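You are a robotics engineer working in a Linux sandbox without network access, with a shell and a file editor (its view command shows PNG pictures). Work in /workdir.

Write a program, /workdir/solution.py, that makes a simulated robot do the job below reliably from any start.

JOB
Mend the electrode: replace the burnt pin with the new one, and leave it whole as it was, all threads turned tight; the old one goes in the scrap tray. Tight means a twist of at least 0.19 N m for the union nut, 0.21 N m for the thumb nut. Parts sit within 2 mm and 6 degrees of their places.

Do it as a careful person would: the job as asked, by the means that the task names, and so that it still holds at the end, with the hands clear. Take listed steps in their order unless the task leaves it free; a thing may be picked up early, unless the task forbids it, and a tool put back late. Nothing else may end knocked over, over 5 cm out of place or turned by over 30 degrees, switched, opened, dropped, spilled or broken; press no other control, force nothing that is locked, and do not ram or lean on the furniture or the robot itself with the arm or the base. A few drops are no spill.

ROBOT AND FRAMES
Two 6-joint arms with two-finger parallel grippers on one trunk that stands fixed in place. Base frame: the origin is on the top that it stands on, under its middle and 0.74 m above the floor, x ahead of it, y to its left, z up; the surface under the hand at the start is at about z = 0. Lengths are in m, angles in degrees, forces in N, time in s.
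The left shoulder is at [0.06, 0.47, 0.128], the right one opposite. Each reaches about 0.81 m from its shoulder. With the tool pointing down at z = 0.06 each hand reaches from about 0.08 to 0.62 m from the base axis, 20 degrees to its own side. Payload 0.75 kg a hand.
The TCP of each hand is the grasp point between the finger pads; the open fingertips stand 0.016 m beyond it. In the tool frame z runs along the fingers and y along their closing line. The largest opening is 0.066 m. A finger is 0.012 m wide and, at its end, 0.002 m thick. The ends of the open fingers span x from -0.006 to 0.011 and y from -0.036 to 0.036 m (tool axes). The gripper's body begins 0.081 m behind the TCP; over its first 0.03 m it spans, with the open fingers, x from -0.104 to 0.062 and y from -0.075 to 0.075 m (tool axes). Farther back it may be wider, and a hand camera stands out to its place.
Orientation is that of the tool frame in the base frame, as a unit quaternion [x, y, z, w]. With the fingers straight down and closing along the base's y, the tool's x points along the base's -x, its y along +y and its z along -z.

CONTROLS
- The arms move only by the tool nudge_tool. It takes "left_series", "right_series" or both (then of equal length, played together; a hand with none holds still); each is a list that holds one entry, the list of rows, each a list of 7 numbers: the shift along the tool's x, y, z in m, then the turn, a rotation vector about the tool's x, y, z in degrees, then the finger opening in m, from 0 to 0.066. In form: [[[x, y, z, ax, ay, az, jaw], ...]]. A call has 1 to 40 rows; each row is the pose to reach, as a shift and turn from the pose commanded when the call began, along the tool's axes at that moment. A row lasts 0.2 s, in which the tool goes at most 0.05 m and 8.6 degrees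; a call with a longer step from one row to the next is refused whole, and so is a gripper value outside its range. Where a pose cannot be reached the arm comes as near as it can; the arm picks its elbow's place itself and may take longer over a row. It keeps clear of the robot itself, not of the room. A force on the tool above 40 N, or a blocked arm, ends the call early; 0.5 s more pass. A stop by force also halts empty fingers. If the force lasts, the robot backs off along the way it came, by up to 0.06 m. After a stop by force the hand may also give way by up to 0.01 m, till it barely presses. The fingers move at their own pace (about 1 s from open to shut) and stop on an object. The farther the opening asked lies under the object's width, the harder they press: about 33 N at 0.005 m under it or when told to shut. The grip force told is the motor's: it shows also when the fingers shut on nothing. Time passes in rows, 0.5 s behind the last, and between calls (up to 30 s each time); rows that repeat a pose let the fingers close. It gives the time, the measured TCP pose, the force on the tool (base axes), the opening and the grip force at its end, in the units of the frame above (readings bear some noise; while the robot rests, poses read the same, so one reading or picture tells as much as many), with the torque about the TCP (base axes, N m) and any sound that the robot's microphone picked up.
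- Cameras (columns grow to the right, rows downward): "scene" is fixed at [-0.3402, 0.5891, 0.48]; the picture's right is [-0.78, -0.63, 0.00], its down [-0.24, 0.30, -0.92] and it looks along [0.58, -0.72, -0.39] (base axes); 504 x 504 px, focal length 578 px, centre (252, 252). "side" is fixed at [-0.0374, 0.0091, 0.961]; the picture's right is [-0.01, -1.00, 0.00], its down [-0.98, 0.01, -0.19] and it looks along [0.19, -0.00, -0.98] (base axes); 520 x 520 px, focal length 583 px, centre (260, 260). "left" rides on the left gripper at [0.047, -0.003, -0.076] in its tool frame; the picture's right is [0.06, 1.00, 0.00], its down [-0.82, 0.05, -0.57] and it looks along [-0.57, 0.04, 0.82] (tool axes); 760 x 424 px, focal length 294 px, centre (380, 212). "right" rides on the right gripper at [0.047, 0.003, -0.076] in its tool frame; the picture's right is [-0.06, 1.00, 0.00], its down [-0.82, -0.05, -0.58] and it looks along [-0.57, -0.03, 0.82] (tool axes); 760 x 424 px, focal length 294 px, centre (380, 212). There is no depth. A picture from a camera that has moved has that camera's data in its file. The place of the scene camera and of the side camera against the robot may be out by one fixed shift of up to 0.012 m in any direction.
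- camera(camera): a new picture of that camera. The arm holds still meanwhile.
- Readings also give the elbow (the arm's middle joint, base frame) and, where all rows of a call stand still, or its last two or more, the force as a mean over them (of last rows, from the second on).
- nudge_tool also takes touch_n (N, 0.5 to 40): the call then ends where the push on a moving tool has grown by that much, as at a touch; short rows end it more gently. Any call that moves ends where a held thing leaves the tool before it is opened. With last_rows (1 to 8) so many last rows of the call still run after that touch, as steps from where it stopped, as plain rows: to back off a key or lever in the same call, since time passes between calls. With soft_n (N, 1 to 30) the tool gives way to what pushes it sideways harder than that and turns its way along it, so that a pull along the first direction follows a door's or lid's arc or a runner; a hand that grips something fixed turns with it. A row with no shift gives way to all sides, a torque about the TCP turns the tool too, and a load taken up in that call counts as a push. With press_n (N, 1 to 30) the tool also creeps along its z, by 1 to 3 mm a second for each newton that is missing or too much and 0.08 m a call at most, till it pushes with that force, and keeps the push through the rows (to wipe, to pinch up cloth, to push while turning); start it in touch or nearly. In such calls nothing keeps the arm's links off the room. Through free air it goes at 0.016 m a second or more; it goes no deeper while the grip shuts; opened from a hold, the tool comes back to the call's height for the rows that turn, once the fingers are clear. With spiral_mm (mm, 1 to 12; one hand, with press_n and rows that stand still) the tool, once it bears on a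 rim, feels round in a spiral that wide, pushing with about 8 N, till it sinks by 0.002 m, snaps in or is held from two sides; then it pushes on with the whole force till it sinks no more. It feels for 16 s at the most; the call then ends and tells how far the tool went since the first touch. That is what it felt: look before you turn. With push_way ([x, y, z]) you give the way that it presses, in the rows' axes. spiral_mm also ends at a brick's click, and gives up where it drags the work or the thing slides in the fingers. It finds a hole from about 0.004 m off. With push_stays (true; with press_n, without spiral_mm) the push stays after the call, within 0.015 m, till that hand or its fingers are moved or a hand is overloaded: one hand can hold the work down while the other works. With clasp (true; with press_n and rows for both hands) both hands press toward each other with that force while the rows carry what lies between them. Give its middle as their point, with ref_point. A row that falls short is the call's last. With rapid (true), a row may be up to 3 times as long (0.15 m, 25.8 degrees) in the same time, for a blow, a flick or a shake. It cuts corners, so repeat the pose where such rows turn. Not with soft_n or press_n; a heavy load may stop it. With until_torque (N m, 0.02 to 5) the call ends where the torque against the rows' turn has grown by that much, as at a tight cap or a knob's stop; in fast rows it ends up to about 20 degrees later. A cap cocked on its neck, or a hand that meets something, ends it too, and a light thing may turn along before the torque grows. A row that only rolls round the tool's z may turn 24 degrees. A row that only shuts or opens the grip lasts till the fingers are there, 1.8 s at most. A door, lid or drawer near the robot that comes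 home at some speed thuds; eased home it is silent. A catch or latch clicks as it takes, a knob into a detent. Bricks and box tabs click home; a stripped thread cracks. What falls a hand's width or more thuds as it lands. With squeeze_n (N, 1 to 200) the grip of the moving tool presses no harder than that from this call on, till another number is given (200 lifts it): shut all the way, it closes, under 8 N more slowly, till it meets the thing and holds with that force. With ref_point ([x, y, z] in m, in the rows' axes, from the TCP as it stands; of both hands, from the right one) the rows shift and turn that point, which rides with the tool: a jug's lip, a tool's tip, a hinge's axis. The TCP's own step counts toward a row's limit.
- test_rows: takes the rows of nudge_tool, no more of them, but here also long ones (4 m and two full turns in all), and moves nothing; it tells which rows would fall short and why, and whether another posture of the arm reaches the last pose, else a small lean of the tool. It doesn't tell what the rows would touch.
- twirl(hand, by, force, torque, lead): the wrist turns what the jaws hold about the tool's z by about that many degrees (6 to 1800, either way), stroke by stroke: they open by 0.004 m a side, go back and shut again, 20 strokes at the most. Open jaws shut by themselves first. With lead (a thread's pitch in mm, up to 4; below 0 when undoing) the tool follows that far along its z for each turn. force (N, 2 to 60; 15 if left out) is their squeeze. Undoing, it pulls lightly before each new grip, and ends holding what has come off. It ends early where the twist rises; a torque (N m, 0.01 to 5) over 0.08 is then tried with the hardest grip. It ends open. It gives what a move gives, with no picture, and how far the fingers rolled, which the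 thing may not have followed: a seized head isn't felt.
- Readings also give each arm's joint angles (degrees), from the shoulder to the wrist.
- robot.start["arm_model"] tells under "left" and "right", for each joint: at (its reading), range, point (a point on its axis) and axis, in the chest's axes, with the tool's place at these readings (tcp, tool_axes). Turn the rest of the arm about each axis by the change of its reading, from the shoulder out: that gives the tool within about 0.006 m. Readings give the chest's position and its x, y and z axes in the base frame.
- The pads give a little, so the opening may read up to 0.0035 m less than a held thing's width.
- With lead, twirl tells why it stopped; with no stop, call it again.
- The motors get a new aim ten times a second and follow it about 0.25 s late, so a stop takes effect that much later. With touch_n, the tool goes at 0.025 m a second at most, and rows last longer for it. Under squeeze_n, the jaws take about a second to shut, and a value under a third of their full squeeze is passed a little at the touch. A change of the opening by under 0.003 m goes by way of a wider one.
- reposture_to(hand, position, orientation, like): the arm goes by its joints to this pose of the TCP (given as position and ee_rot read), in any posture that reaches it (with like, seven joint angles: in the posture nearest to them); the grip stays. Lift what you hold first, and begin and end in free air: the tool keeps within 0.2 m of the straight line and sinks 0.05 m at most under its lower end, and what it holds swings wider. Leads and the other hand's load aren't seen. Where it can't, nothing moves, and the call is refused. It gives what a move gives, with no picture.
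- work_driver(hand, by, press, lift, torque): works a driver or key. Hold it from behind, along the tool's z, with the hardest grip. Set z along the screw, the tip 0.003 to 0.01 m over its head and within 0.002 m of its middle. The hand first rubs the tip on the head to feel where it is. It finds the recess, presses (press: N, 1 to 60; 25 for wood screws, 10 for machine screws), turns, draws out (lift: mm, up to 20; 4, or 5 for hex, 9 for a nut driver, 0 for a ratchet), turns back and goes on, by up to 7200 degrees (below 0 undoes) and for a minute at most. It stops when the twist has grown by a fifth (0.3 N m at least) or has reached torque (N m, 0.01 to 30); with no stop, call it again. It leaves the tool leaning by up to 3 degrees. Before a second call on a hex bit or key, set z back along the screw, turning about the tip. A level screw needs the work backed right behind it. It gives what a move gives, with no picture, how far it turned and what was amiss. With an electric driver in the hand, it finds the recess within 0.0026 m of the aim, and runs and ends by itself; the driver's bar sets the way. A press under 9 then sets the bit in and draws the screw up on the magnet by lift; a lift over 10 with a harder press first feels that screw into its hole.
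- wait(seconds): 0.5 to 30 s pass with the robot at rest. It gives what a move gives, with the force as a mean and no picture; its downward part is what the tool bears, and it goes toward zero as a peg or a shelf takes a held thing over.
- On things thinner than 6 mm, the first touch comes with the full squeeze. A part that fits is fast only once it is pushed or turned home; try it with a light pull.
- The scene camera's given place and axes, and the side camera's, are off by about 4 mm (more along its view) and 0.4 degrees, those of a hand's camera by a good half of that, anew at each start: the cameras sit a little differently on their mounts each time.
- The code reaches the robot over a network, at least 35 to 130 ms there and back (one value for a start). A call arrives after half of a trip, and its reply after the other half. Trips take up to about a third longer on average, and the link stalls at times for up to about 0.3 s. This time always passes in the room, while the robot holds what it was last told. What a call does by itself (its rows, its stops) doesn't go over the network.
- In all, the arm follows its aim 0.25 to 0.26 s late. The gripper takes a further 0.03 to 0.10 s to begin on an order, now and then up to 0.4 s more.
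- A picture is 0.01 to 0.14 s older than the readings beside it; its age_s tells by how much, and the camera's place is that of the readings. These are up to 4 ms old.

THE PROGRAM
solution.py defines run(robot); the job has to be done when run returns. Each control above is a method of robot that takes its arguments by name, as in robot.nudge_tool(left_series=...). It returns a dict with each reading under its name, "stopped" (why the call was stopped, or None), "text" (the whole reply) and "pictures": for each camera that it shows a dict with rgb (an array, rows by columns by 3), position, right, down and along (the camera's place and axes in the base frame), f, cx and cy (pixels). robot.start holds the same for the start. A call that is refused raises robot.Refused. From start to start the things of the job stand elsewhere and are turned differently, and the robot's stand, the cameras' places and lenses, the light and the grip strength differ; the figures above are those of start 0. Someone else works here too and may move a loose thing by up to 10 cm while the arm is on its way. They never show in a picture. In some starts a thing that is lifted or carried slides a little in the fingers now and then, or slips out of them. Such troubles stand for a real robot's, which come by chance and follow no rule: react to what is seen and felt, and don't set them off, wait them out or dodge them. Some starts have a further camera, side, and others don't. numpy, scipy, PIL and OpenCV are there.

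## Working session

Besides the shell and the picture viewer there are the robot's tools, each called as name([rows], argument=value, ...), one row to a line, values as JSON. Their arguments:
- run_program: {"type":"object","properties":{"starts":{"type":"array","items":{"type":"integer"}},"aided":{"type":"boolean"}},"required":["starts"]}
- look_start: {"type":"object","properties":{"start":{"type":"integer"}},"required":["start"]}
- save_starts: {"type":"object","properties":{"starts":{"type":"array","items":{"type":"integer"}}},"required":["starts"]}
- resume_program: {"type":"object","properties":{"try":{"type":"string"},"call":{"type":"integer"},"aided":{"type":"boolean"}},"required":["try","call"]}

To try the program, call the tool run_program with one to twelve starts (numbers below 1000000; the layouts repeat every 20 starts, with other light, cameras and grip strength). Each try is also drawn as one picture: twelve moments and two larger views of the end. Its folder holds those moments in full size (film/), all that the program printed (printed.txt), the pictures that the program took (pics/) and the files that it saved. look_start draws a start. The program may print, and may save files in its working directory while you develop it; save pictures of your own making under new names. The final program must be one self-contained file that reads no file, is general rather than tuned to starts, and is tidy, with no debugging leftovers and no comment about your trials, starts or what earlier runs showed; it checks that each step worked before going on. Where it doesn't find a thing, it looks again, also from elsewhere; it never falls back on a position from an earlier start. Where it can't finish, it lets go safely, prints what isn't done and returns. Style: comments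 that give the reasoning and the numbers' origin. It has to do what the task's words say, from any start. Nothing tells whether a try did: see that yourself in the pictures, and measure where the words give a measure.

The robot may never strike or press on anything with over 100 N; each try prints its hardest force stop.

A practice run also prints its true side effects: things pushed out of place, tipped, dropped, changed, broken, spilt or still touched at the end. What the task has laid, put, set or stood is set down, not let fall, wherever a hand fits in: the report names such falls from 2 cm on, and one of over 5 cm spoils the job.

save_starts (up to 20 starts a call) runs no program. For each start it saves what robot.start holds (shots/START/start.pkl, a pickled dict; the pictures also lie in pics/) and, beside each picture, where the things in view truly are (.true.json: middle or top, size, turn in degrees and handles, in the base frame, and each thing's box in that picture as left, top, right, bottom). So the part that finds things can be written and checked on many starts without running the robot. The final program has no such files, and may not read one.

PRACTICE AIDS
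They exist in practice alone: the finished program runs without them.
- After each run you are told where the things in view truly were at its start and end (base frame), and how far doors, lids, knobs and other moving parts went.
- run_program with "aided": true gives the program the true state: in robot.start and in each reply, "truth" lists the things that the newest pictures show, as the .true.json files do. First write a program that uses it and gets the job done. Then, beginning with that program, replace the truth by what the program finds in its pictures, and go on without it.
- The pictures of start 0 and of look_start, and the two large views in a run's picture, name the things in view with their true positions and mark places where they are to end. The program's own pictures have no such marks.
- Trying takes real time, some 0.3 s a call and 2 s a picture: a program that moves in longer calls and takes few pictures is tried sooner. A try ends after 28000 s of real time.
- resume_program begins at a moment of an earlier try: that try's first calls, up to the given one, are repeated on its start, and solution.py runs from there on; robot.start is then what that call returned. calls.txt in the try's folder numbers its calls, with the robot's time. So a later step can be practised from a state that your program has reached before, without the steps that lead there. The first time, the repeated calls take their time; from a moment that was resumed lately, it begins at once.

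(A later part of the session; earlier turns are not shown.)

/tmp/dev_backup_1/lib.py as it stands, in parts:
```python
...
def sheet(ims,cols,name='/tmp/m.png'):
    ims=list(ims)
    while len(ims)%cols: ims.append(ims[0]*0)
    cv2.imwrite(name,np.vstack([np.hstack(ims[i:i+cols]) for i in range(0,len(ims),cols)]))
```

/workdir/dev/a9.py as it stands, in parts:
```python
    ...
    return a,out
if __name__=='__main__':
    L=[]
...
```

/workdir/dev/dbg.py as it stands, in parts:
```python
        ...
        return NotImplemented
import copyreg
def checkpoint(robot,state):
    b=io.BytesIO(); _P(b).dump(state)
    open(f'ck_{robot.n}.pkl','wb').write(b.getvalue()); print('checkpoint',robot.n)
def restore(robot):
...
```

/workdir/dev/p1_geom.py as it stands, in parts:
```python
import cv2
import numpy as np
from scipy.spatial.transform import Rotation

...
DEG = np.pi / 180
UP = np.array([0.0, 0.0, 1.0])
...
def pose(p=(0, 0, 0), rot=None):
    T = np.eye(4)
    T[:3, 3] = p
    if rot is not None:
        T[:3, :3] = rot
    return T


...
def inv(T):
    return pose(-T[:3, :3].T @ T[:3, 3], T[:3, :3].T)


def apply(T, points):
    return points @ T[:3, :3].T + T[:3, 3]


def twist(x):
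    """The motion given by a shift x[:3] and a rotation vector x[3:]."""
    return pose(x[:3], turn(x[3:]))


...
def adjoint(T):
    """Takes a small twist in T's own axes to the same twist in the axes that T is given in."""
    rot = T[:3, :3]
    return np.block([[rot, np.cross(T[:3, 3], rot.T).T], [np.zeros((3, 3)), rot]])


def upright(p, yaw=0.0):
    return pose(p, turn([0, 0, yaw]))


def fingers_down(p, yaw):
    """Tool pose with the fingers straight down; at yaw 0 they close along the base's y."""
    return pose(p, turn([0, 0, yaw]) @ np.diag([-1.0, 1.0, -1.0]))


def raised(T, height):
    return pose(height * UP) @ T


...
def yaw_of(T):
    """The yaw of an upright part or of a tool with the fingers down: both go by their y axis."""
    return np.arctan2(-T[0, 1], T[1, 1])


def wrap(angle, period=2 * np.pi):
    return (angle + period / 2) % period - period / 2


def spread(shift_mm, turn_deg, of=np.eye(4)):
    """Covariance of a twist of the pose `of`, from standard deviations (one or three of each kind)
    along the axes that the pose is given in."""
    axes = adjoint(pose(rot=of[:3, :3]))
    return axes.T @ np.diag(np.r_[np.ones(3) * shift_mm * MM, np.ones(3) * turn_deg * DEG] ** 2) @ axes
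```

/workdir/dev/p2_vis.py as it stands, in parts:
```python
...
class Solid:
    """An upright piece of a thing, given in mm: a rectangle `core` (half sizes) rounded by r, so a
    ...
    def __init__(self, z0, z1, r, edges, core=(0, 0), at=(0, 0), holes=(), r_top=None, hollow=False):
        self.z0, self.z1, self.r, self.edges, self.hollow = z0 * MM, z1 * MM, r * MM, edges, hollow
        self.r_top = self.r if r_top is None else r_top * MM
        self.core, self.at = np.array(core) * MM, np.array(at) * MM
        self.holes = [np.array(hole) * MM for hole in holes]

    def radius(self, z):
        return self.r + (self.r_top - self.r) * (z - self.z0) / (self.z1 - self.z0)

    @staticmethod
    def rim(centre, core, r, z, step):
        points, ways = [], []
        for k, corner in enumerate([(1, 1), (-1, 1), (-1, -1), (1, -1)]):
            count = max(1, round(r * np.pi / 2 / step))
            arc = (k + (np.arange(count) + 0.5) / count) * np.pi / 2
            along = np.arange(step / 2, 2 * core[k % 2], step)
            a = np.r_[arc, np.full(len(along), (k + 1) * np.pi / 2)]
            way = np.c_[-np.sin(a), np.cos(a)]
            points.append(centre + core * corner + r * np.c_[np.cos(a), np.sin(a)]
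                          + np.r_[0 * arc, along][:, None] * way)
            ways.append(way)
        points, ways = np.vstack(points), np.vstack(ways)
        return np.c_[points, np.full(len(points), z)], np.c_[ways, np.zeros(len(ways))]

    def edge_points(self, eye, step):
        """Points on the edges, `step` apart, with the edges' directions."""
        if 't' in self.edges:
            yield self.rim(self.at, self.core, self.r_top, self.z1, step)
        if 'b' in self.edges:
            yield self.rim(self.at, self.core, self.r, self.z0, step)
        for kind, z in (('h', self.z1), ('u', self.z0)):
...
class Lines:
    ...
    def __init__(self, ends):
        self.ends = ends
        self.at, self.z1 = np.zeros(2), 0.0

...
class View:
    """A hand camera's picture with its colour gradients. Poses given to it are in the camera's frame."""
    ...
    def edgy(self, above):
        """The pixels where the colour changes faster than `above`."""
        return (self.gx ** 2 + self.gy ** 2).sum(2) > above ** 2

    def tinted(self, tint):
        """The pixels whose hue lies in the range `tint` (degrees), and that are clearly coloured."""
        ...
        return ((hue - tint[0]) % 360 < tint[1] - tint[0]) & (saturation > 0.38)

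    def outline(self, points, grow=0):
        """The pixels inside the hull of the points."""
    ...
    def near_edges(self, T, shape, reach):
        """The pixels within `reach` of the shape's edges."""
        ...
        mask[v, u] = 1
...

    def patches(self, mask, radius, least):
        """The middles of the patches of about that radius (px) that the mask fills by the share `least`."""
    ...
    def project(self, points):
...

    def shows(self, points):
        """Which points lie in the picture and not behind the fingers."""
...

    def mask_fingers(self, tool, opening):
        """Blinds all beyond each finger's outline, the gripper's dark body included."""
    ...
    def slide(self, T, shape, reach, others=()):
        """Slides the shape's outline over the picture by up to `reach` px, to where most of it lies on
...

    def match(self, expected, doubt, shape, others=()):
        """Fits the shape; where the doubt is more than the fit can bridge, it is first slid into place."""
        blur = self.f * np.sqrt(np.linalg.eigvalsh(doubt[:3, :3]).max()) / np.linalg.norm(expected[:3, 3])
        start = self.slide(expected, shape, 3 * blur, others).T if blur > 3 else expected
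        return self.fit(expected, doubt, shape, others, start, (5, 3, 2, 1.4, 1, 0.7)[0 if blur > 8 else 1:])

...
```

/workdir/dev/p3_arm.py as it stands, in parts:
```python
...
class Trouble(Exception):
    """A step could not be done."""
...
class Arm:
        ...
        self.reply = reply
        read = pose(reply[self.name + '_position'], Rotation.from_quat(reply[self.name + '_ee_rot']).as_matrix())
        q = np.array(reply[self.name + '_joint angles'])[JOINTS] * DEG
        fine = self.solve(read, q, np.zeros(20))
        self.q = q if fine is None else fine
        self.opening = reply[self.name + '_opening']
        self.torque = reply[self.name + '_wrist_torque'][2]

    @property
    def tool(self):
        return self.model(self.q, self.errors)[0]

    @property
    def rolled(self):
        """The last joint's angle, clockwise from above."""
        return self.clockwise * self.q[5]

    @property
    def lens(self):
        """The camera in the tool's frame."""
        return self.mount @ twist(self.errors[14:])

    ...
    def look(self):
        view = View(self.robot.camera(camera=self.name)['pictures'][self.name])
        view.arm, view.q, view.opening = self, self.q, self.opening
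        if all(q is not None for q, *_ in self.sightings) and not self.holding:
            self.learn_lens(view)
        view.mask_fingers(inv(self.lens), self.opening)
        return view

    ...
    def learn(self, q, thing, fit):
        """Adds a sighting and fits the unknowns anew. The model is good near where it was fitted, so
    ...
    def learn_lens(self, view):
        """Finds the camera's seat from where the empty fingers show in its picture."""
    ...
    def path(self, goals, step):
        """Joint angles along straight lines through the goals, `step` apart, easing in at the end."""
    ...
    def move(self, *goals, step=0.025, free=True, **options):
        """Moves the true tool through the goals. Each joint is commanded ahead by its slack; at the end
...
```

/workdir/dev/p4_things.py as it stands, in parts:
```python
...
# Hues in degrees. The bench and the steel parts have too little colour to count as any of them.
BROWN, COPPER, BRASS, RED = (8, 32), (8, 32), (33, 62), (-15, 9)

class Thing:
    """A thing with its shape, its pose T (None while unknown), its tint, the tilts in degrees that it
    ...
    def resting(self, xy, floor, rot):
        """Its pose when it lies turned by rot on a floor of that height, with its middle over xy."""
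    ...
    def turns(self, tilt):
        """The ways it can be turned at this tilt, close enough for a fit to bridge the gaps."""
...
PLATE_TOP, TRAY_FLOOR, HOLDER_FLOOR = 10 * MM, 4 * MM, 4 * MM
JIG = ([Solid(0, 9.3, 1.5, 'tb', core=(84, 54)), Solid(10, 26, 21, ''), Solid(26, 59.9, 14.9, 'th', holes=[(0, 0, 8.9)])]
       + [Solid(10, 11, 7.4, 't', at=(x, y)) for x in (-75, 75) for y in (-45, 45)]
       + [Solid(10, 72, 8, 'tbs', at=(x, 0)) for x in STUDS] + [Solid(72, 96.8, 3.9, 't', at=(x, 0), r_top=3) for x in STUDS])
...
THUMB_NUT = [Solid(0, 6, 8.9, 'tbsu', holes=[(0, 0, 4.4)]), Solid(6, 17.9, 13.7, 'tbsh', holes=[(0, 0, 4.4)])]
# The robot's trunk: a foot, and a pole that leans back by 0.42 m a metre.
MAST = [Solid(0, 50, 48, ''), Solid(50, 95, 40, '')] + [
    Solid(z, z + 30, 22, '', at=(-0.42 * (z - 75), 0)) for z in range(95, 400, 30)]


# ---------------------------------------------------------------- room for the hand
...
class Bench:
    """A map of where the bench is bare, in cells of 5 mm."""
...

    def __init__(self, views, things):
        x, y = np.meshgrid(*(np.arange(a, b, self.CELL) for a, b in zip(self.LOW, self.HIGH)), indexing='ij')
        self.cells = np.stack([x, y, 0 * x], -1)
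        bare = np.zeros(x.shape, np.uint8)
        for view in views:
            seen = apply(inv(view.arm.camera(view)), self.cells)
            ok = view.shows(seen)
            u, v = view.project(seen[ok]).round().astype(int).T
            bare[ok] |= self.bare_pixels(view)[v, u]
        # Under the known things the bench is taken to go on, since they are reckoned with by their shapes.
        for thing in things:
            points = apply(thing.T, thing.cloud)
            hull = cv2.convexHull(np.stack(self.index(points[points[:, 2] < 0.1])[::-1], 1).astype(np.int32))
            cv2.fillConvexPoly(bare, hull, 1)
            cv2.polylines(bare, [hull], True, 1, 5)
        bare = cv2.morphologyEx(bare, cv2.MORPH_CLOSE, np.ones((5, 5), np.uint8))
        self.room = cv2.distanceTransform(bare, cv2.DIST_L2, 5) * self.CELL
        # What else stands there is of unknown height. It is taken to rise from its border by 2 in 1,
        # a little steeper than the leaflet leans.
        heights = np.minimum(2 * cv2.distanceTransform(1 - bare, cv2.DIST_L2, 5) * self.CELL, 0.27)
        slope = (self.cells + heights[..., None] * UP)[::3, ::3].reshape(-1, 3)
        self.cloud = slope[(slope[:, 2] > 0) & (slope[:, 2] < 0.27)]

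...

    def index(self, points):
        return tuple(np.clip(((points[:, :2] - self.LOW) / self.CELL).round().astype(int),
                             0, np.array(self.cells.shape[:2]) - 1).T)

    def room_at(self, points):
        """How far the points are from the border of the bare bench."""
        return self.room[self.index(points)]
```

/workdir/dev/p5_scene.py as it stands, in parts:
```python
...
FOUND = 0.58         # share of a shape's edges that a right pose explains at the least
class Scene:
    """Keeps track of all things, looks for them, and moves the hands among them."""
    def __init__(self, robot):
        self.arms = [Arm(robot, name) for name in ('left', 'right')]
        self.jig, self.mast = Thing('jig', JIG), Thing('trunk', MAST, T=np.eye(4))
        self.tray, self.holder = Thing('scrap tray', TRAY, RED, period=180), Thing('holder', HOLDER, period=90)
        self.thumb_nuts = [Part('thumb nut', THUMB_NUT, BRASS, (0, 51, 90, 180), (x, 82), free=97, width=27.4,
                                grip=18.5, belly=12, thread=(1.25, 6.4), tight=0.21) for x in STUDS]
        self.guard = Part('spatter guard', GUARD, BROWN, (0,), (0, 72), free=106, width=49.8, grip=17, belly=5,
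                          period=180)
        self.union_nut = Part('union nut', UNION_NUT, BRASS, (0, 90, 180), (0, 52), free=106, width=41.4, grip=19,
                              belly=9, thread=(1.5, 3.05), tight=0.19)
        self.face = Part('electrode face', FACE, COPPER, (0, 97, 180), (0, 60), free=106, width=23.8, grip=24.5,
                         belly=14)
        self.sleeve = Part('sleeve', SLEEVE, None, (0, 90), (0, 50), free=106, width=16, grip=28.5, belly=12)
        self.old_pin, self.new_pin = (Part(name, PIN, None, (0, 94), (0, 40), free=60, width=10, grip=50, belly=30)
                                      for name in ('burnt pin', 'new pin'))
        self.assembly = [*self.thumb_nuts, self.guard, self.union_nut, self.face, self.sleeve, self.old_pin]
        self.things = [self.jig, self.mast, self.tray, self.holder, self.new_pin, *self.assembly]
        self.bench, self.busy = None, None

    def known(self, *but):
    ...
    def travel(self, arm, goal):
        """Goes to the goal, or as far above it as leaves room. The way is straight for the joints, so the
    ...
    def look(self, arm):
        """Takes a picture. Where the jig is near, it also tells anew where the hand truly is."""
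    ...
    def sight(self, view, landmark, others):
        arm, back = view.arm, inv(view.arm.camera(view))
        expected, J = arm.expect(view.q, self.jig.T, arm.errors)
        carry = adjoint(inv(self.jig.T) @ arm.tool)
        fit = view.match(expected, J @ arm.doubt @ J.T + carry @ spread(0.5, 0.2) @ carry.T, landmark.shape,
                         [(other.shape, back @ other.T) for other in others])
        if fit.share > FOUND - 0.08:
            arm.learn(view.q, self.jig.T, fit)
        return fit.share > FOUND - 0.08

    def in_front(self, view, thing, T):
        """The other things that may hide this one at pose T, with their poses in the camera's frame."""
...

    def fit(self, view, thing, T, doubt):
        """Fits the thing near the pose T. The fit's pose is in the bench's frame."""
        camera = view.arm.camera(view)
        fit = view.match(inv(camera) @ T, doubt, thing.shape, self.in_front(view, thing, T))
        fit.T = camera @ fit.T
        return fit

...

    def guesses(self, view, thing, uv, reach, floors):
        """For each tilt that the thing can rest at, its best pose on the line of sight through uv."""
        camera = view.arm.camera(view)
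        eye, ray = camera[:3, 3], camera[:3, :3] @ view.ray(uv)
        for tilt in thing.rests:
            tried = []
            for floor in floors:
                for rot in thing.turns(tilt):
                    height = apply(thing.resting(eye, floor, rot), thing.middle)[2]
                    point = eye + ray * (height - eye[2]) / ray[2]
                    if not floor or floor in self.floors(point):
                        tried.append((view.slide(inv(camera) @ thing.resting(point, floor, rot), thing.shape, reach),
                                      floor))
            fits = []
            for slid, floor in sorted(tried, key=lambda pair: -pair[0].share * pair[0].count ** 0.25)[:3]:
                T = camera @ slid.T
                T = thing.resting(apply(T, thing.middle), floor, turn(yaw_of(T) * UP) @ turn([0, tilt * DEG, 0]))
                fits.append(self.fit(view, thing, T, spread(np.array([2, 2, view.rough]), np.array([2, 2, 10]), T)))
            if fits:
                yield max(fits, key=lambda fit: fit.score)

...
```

```bash
cd /workdir; python3 - <<'E'
p='/workdir/dev/p4_things.py'; s=open(p).read()
s=s.replace("BROWN, COPPER, BRASS, RED = (8, 32), (8, 32), (33, 62), (-15, 9)","RED, BROWN, COPPER, BRASS = (-12, 11), (12, 32), (12, 36), (34, 66)")
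s=s.replace('''# The robot's trunk: a foot, and a pole that leans back by 0.42 m a metre.
MAST = [Solid(0, 50, 48, ''), Solid(50, 95, 40, '')] + [
    Solid(z, z + 30, 22, '', at=(-0.42 * (z - 75), 0)) for z in range(95, 400, 30)]
''','''# The robot's trunk: a foot, and a pole that leans back by 0.42 m a metre.
TRUNK = [Solid(0, 50, 48, ''), Solid(50, 95, 40, '')] + [
    Solid(z, z + 30, 22, '', at=(-0.42 * (z - 75), 0)) for z in range(95, 400, 30)]
ARM_FOOT = [Solid(0, 60, 110, '')]
''')
old=s[s.index("    def __init__(self, views, things):"):s.index("        # Under the known things")]
new='''    def __init__(self, views, jig, things):
        x, y = np.meshgrid(*(np.arange(a, b, self.CELL) for a, b in zip(self.LOW, self.HIGH)), indexing='ij')
        self.cells = np.stack([x, y, 0 * x], -1)
        bare = np.zeros(x.shape, np.uint8)
        for view in views:
            back = inv(view.arm.camera(view))
            seen = apply(back, self.cells)
            ok = view.shows(seen)
            u, v = view.project(seen[ok]).round().astype(int).T
            bare[ok] |= self.bare_pixels(view, view.outline(apply(back @ jig.T, jig.cloud), 15))[v, u]
'''
s=s.replace(old,new)
old=s[s.index("    @staticmethod\n    def bare_pixels"):s.index("    def index(self")]
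new='''    @staticmethod
    def bare_pixels(view, near_jig):
        """The bench is the patch without edges that lies around the jig, and any other of the same colour."""
        smooth = ~cv2.dilate(view.edgy(0.035).astype(np.uint8), np.ones((3, 3))).astype(bool) & (view.blind == 0)
        count, labels, stats, _ = cv2.connectedComponentsWithStats(smooth.astype(np.uint8), connectivity=4)
        contact = np.bincount(labels[near_jig], minlength=count)
        large = [k for k in np.argsort(-contact) if k and stats[k, cv2.CC_STAT_AREA] > 1500]
        if not large or not contact[large[0]]:
            return np.zeros_like(smooth)
        colours = np.log([view.rgb[labels == k].mean(0) + 1 for k in large])
        return np.isin(labels, [k for k, colour in zip(large, colours)
                                if np.abs(colour - colours[0]).max() < 0.25 and np.ptp(colour - colours[0]) < 0.06])

'''
s=s.replace(old,new)
s=s.replace('''        return self.room[self.index(points)]
''','''        return self.room[self.index(points)]

    def surrounds(self, point, radius):
        """Whether much of a circle round the point is bare bench, as it is not round the leaflet's pictures."""
        a = np.arange(16) * np.pi / 8
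        return (self.room_at(point[:2] + radius * np.c_[np.cos(a), np.sin(a)]) > 0).mean() > 0.45
''')
open(p,'w').write(s)

p='/workdir/dev/p2_vis.py'; s=open(p).read()
s=s.replace('''    def radius(self, z):''','''    def moved(self, shift):
        twin = copy.copy(self)
        twin.at, twin.z0, twin.z1 = self.at + shift[:2], self.z0 + shift[2], self.z1 + shift[2]
        return twin

    def radius(self, z):''')
open(p,'w').write(s)
p='/workdir/dev/p1_geom.py'; s=open(p).read()
s=s.replace("import cv2\n","import copy\n\nimport cv2\n").replace("from scipy.spatial.transform","from scipy.spatial import cKDTree\nfrom scipy.spatial.transform")
open(p,'w').write(s)

p='/workdir/dev/p5_scene.py'; s=open(p).read()
s=s.replace("self.jig, self.mast = Thing('jig', JIG), Thing('trunk', MAST, T=np.eye(4))","""self.jig, self.trunk = Thing('jig', JIG), Thing('trunk', TRUNK, T=np.eye(4))
        self.feet = [Thing('arm', ARM_FOOT, T=pose([*arm.shoulder[:2], 0])) for arm in self.arms]""")
s=s.replace("self.things = [self.jig, self.mast,","self.things = [self.jig, self.trunk, *self.feet,")
old=s[s.index("    def guesses(self"):]
new='''    def guesses(self, view, thing, uv, reach):
        """For each tilt that the thing can rest at, its best pose on the line of sight through uv."""
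        camera = view.arm.camera(view)
        eye, ray = camera[:3, 3], camera[:3, :3] @ view.ray(uv)
        floors = {0.0}
        if isinstance(thing, Part):
            floors = {floor for z in (0.01, 0.09) for floor in self.floors(eye + ray * (z - eye[2]) / ray[2])}
        for tilt in thing.rests:
            tried = []
            for floor in floors:
                for rot in thing.turns(tilt):
                    height = apply(thing.resting(eye, floor, rot), thing.middle)[2]
                    T = thing.resting(eye + ray * (height - eye[2]) / ray[2], floor, rot)
                    slid = view.slide(inv(camera) @ T, thing.shape, reach)
                    place = apply(camera @ slid.T, thing.middle)
                    place = eye + (place - eye) * (height - eye[2]) / (place[2] - eye[2])
                    if not floor or floor in self.floors(place):
                        tried.append((slid.share * slid.count ** 0.25, thing.resting(place, floor, rot)))
            # Before an arm has learnt its errors, the bench seems higher or lower and aslant to it.
            rough = 1 if view.arm.calibrated else 4
            fits = [self.fit(view, thing, T, spread(2 * rough, np.array([1.5 * rough, 1.5 * rough, 10]), T), False)
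                    for _, T in sorted(tried, key=lambda pair: -pair[0])[:3]]
            if fits:
                yield max(fits, key=lambda fit: fit.score)

    def spot(self, view, thing):
        """The poses at which the thing shows in this picture, the best first. They are looked for where
        the picture has the thing's tint or, if it has none, edges that no known thing explains."""
        camera = view.arm.camera(view)
        eye, radius = camera[:3, 3], view.f * min(thing.size, 0.05) / camera[2, 3]
        mask = view.tinted(thing.tint) if thing.tint else view.edgy(0.03)
        for other in self.known(thing):
            seen = inv(camera) @ other.T
            if other in (self.jig, self.tray, self.holder, self.guard) and not (thing.tint and thing.tint == other.tint):
                if not thing.tint:   # a thing may lie on these, so only their own edges are left out
                    mask &= ~view.near_edges(seen, other.shape, 4)
            elif not (isinstance(other, Part) and thing.tint and thing.tint != other.tint):
                for cloud in other.clouds:
                    mask &= ~view.outline(apply(seen, cloud), 3)
        fits, tried = [], 0
        for uv in view.patches(mask, radius, 0.08):
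            ray = camera[:3, :3] @ view.ray(uv)
            point = eye + ray * (thing.middle[2] - eye[2]) / ray[2]
            # Beyond 50 degrees from straight down, things are too far off to be made out.
            if tried < 4 and ray[2] < -0.64 and (not self.bench or self.bench.surrounds(point, thing.size + 0.02)):
                fits += self.guesses(view, thing, uv, 0.6 * radius + 4)
                tried += 1
        return sorted((fit for fit in fits if fit.share > FOUND - 0.08), key=lambda fit: -fit.score)

    def best_spot(self, views, thing):
        """The view that shows the thing best, and its fit there; None if none shows it."""
        found = [(view, fit) for view in views for fit in self.spot(view, thing)[:1] if fit.share > FOUND]
        return max(found, key=lambda pair: pair[1].score, default=None)

    # ---- the first look round

    def scan(self, arm, x):
        """Pictures from high up over the arm's own half of the bench, looking across it. The clear strip of
        a picture is 0.17 m deep there, so steps of 0.1 m leave no gaps."""
        views = []
        for y in (0.34, 0.24, 0.14):
            self.travel(arm, fingers_down([x, arm.side * y, 0.27], -arm.side * np.pi / 2))
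            views.append(arm.look())
        return views

    def calibrate(self, arm, views):
        """Finds the electrode, and learns the arm's errors from pictures of it from several sides."""
        whole = Thing('electrode', JIG + [solid.moved(part.seat[:3, 3]) for part in self.assembly[:5]
                                          for solid in part.shape], BROWN, period=180)
        jig, self.jig.T = self.jig.T, None
        ...
'''
s=s.replace(old,new)
s=s.replace('''    def fit(self, view, thing, T, doubt):
        """Fits the thing near the pose T. The fit's pose is in the bench's frame."""
        camera = view.arm.camera(view)
        fit = view.match(inv(camera) @ T, doubt, thing.shape, self.in_front(view, thing, T))
''','''    def fit(self, view, thing, T, doubt, slide=True):
        """Fits the thing near the pose T. The fit's pose is in the bench's frame."""
        camera = view.arm.camera(view)
        fit = view.match(inv(camera) @ T, doubt, thing.shape, self.in_front(view, thing, T), slide)
''')
open(p,'w').write(s)
E
```

```text
(no output)
```

```bash
cd /workdir; python3 - <<'E'
p='/workdir/dev/p2_vis.py'; s=open(p).read()
s=s.replace("def match(self, expected, doubt, shape, others=()):","def match(self, expected, doubt, shape, others, slide=True):")
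s=s.replace("if blur > 3 else expected","if slide and blur > 3 else expected")
open(p,'w').write(s)
p='/workdir/dev/p3_arm.py'; s=open(p).read()
s=s.replace('''    @property
    def rolled(self):''','''    @property
    def calibrated(self):
        return any(q is not None for q, *_ in self.sightings)

    @property
    def rolled(self):''')
s=s.replace("if all(q is not None for q, *_ in self.sightings) and not self.holding:","if all(q is not None for q, *_ in self.sightings) and not self.holding:")
open(p,'w').write(s)
p='/workdir/dev/p5_scene.py'; s=open(p).read()
s=s.replace("carry = adjoint(inv(self.jig.T) @ arm.tool)","carry = adjoint(inv(arm.lens @ expected))")
old=s[s.index("    def calibrate(self"):]
new='''    def survey(self):
        """Finds the electrode, the tray, the new pin and the bare bench; looks on where one is missing."""
        for arm in self.arms:   # the leaflet, 0.27 m tall, may stand right before the hands
            arm.move(fingers_down([*arm.tool[:2, 3], 0.31], 0), fingers_down([0.17, arm.side * 0.31, 0.28], 0), step=0.035)
        views = []
        for x in (0.14, 0.26, 0.02):
            views += [view for arm in self.arms for view in self.scan(arm, x)]
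            if self.make_out(views):
                return
        missing = [thing.name for thing in (self.jig, self.tray, self.holder) if thing.T is None]
        raise Trouble('not found: ' + ', '.join(missing))

    def make_out(self, views):
        if self.jig.T is None and not self.find_electrode(views):
            return False
        for thing in (self.tray, self.holder):
            self.bench = Bench(views, self.jig, self.known())
            found = self.best_spot(views, thing) if thing.T is None else None
            if found:
                thing.T = upright([*found[1].T[:2, 3], 0], yaw_of(found[1].T))
        if self.holder.T is None or self.tray.T is None:
            return False
        self.new_pin.T = raised(self.holder.T, HOLDER_FLOOR)
        self.bench = Bench(views, self.jig, self.known())
        return True

    def find_electrode(self, views):
        """The first sighting fixes the jig's place for good; all that follows is measured against it."""
        found = [self.best_spot([view for view in views if view.arm is arm], self.electrode) for arm in self.arms]
        if None in found:
            return False
        self.jig.T = upright([*found[0][1].T[:2, 3], 0], yaw_of(found[0][1].T))
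        for view, fit in found:
            flipped = abs(wrap(yaw_of(fit.T) - yaw_of(self.jig.T))) > np.pi / 2
            seen = inv(view.arm.camera(view)) @ fit.T @ upright([0, 0, 0], flipped * np.pi)
            view.arm.learn(view.q, self.jig.T, view.match(seen, spread(5, 3), self.electrode.shape, (), False))
        for view in views:
            if view not in dict(found):
                self.sight(view, self.electrode, ())
        stand = twist(np.mean([arm.errors[8:14] for arm in self.arms], axis=0))
        for thing in (self.trunk, *self.feet):
            thing.T = stand @ thing.T
        for part in self.assembly:
            part.T = self.jig.T @ part.seat
        return True

    def calibrate(self, arm):
        """Learns the arm's errors where it will work: over the electrode, from three sides."""
        self.set_jaw_for_looking(arm)
        seen = 0
        for height, yaw in ((0.18, -60), (0.16, 60), (0.14, 0), (0.16, -30), (0.14, 30)):
            self.travel(arm, fingers_down(self.jig.T[:3, 3] + height * UP, yaw * arm.side * DEG))
            seen += self.sight(arm.look(), self.electrode, ())
            if seen == 3:
                return
        raise Trouble(f'the {arm.name} camera does not make out the electrode from near by')
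'''
s=s.replace(old,new).replace("        self.set_jaw_for_looking(arm)\n","")
s=s.replace("        self.things = [","""        self.electrode = Thing('electrode', JIG + [solid.moved(part.seat[:3, 3]) for part in self.assembly[:5]
                                                   for solid in part.shape], BROWN, period=180)
        self.things = [""")
open(p,'w').write(s)
E
cat > dev/o1.py <<'E'
import sys,time; sys.path.insert(0,'/workdir/dev')
from lib import *
class R: pass
def load(run):
    r=R(); r.start=pickle.load(open(f'/workdir/runs/{run}/start.pkl','rb'))
    S=Scene(r); views=[]
    for name,rgb,f,q,o,err in pickle.load(open(f'/workdir/runs/{run}/views.pkl','rb')):
        a=S.arms[name=='right']; v=View(dict(rgb=rgb,f=f,cx=380,cy=212)); v.arm,v.q,v.opening=a,q,o; a.q=q; a.opening=o
        if not a.sightings: a.learn_lens(v)
        v.mask_fingers(inv(a.lens),o); views.append(v)
    return S,views,r
if __name__=='__main__':
  ims=[]
  for n in map(int,sys.argv[1:]):
    S,views,r=load(f'012_start{n}'); t=time.time()
    ok=S.make_out(views)
    if not ok: print(n,'FAILED',[t.name for t in S.known()]); continue
    B=inv(S.trunk.T)
    print(n,ok,round(time.time()-t,1),[len(a.sightings) for a in S.arms],*[f'{t.name} {(B@t.T)[:2,3]*1000} {yaw_of(B@t.T)/DEG:.1f}' for t in (S.jig,S.tray,S.holder)],S.trunk.T[:2,3]*1000,[a.errors[8:10]*1000 for a in S.arms])
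    im=cv2.applyColorMap((np.clip(S.bench.room/.1,0,1)*255).astype(np.uint8),cv2.COLORMAP_JET); im[S.bench.room==0]=0
    for t in S.known():
        i,j=S.bench.index(apply(t.T,t.cloud)); im[i,j]=255
    ims.append(cv2.resize(im[::-1,::-1],None,fx=1.6,fy=1.6,interpolation=cv2.INTER_NEAREST))
  sheet(ims,4)
E
python3 dev/o1.py 0 1 2 3 5 8 12 14 15 17 6 9
```

```text
0 True 8.3 [4, 4] jig [156.64  -1.22] 89.9 scrap tray [217.4  260.51] 93.0 holder [ 217.24 -192.42] -0.5 [3.55 9.3 ] [array([6.92, 9.84]), array([0.17, 8.75])]
1 True 7.1 [4, 4] jig [97.62  0.36] 89.9 scrap tray [  38.38 -261.5 ] 93.3 holder [ 37.9  191.93] -0.2 [-9.66 -6.92] [array([-6.87, -6.15]), array([-12.44,  -7.68])]
2 True 8.3 [4, 4] jig [150.39   1.47] 90.0 scrap tray [209.62 264.47] 93.2 holder [ 211.6  -189.86] -0.2 [-4.14 10.57] [array([-5.8 , 12.63]), array([-2.48,  8.51])]
3 True 7.7 [4, 4] jig [150.55   2.43] 90.7 scrap tray [207.08 265.76] 93.8 holder [ 214.43 -188.24] 0.4 [-6.39 -4.51] [array([-12.89,  -2.65]), array([ 0.12, -6.37])]
5 True 8.3 [4, 4] jig [154.78   0.93] 90.0 scrap tray [  93.96 -260.95] 93.3 holder [ 93.23 191.76] 0.1 [-7.85 10.28] [array([-8.45,  9.87]), array([-7.24, 10.7 ])]
8 True 8.1 [4, 4] jig [157.11   0.43] 90.0 scrap tray [  96.25 -261.5 ] 93.0 holder [ 96.41 191.87] 89.7 [-2.    1.39] [array([-1.23,  0.77]), array([-2.77,  2.01])]
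12 True 8.1 [4, 4] jig [100.21   0.1 ] 89.8 scrap tray [  39.85 -261.5 ] 92.7 holder [ 40.09 191.23] 89.5 [-3.33 15.74] [array([-4.86, 17.66]), array([-1.8 , 13.81])]
14 True 8.7 [4, 4] jig [155.86   2.61] 90.1 scrap tray [157.45 158.97] 21.1 holder [ 217.63 -188.57] -0.1 [-5.42 17.82] [array([-8.68, 17.61]), array([-2.16, 18.03])]
15 True 8.8 [4, 4] jig [152.38   2.04] 90.4 scrap tray [152.83 159.74] 166.8 holder [ 215.34 -187.97] 0.4 [-7.78 -3.35] [array([-10.39,  -2.61]), array([-5.18, -4.08])]
17 True 7.3 [4, 4] jig [107.42  -1.46] 89.6 scrap tray [  47.15 -263.51] 92.6 holder [ 48.44 190.16] -0.3 [ 8.24 20.97] [array([10.03, 21.88]), array([ 6.45, 20.06])]
6 True 8.5 [4, 4] jig [160.59  -4.53] 89.3 scrap tray [224.67 257.14] 92.6 holder [ 218.89 -194.15] -0.2 [12.07 10.16] [array([14.49,  9.66]), array([ 9.64, 10.66])]
9 True 7.6 [4, 4] jig [148.78  -2.08] 89.5 scrap tray [210.84 259.11] 92.5 holder [ 208.49 -192.81] -0.2 [ 0.85 -4.45] [array([ 2.16, -3.15]), array([-0.46, -5.75])]
```

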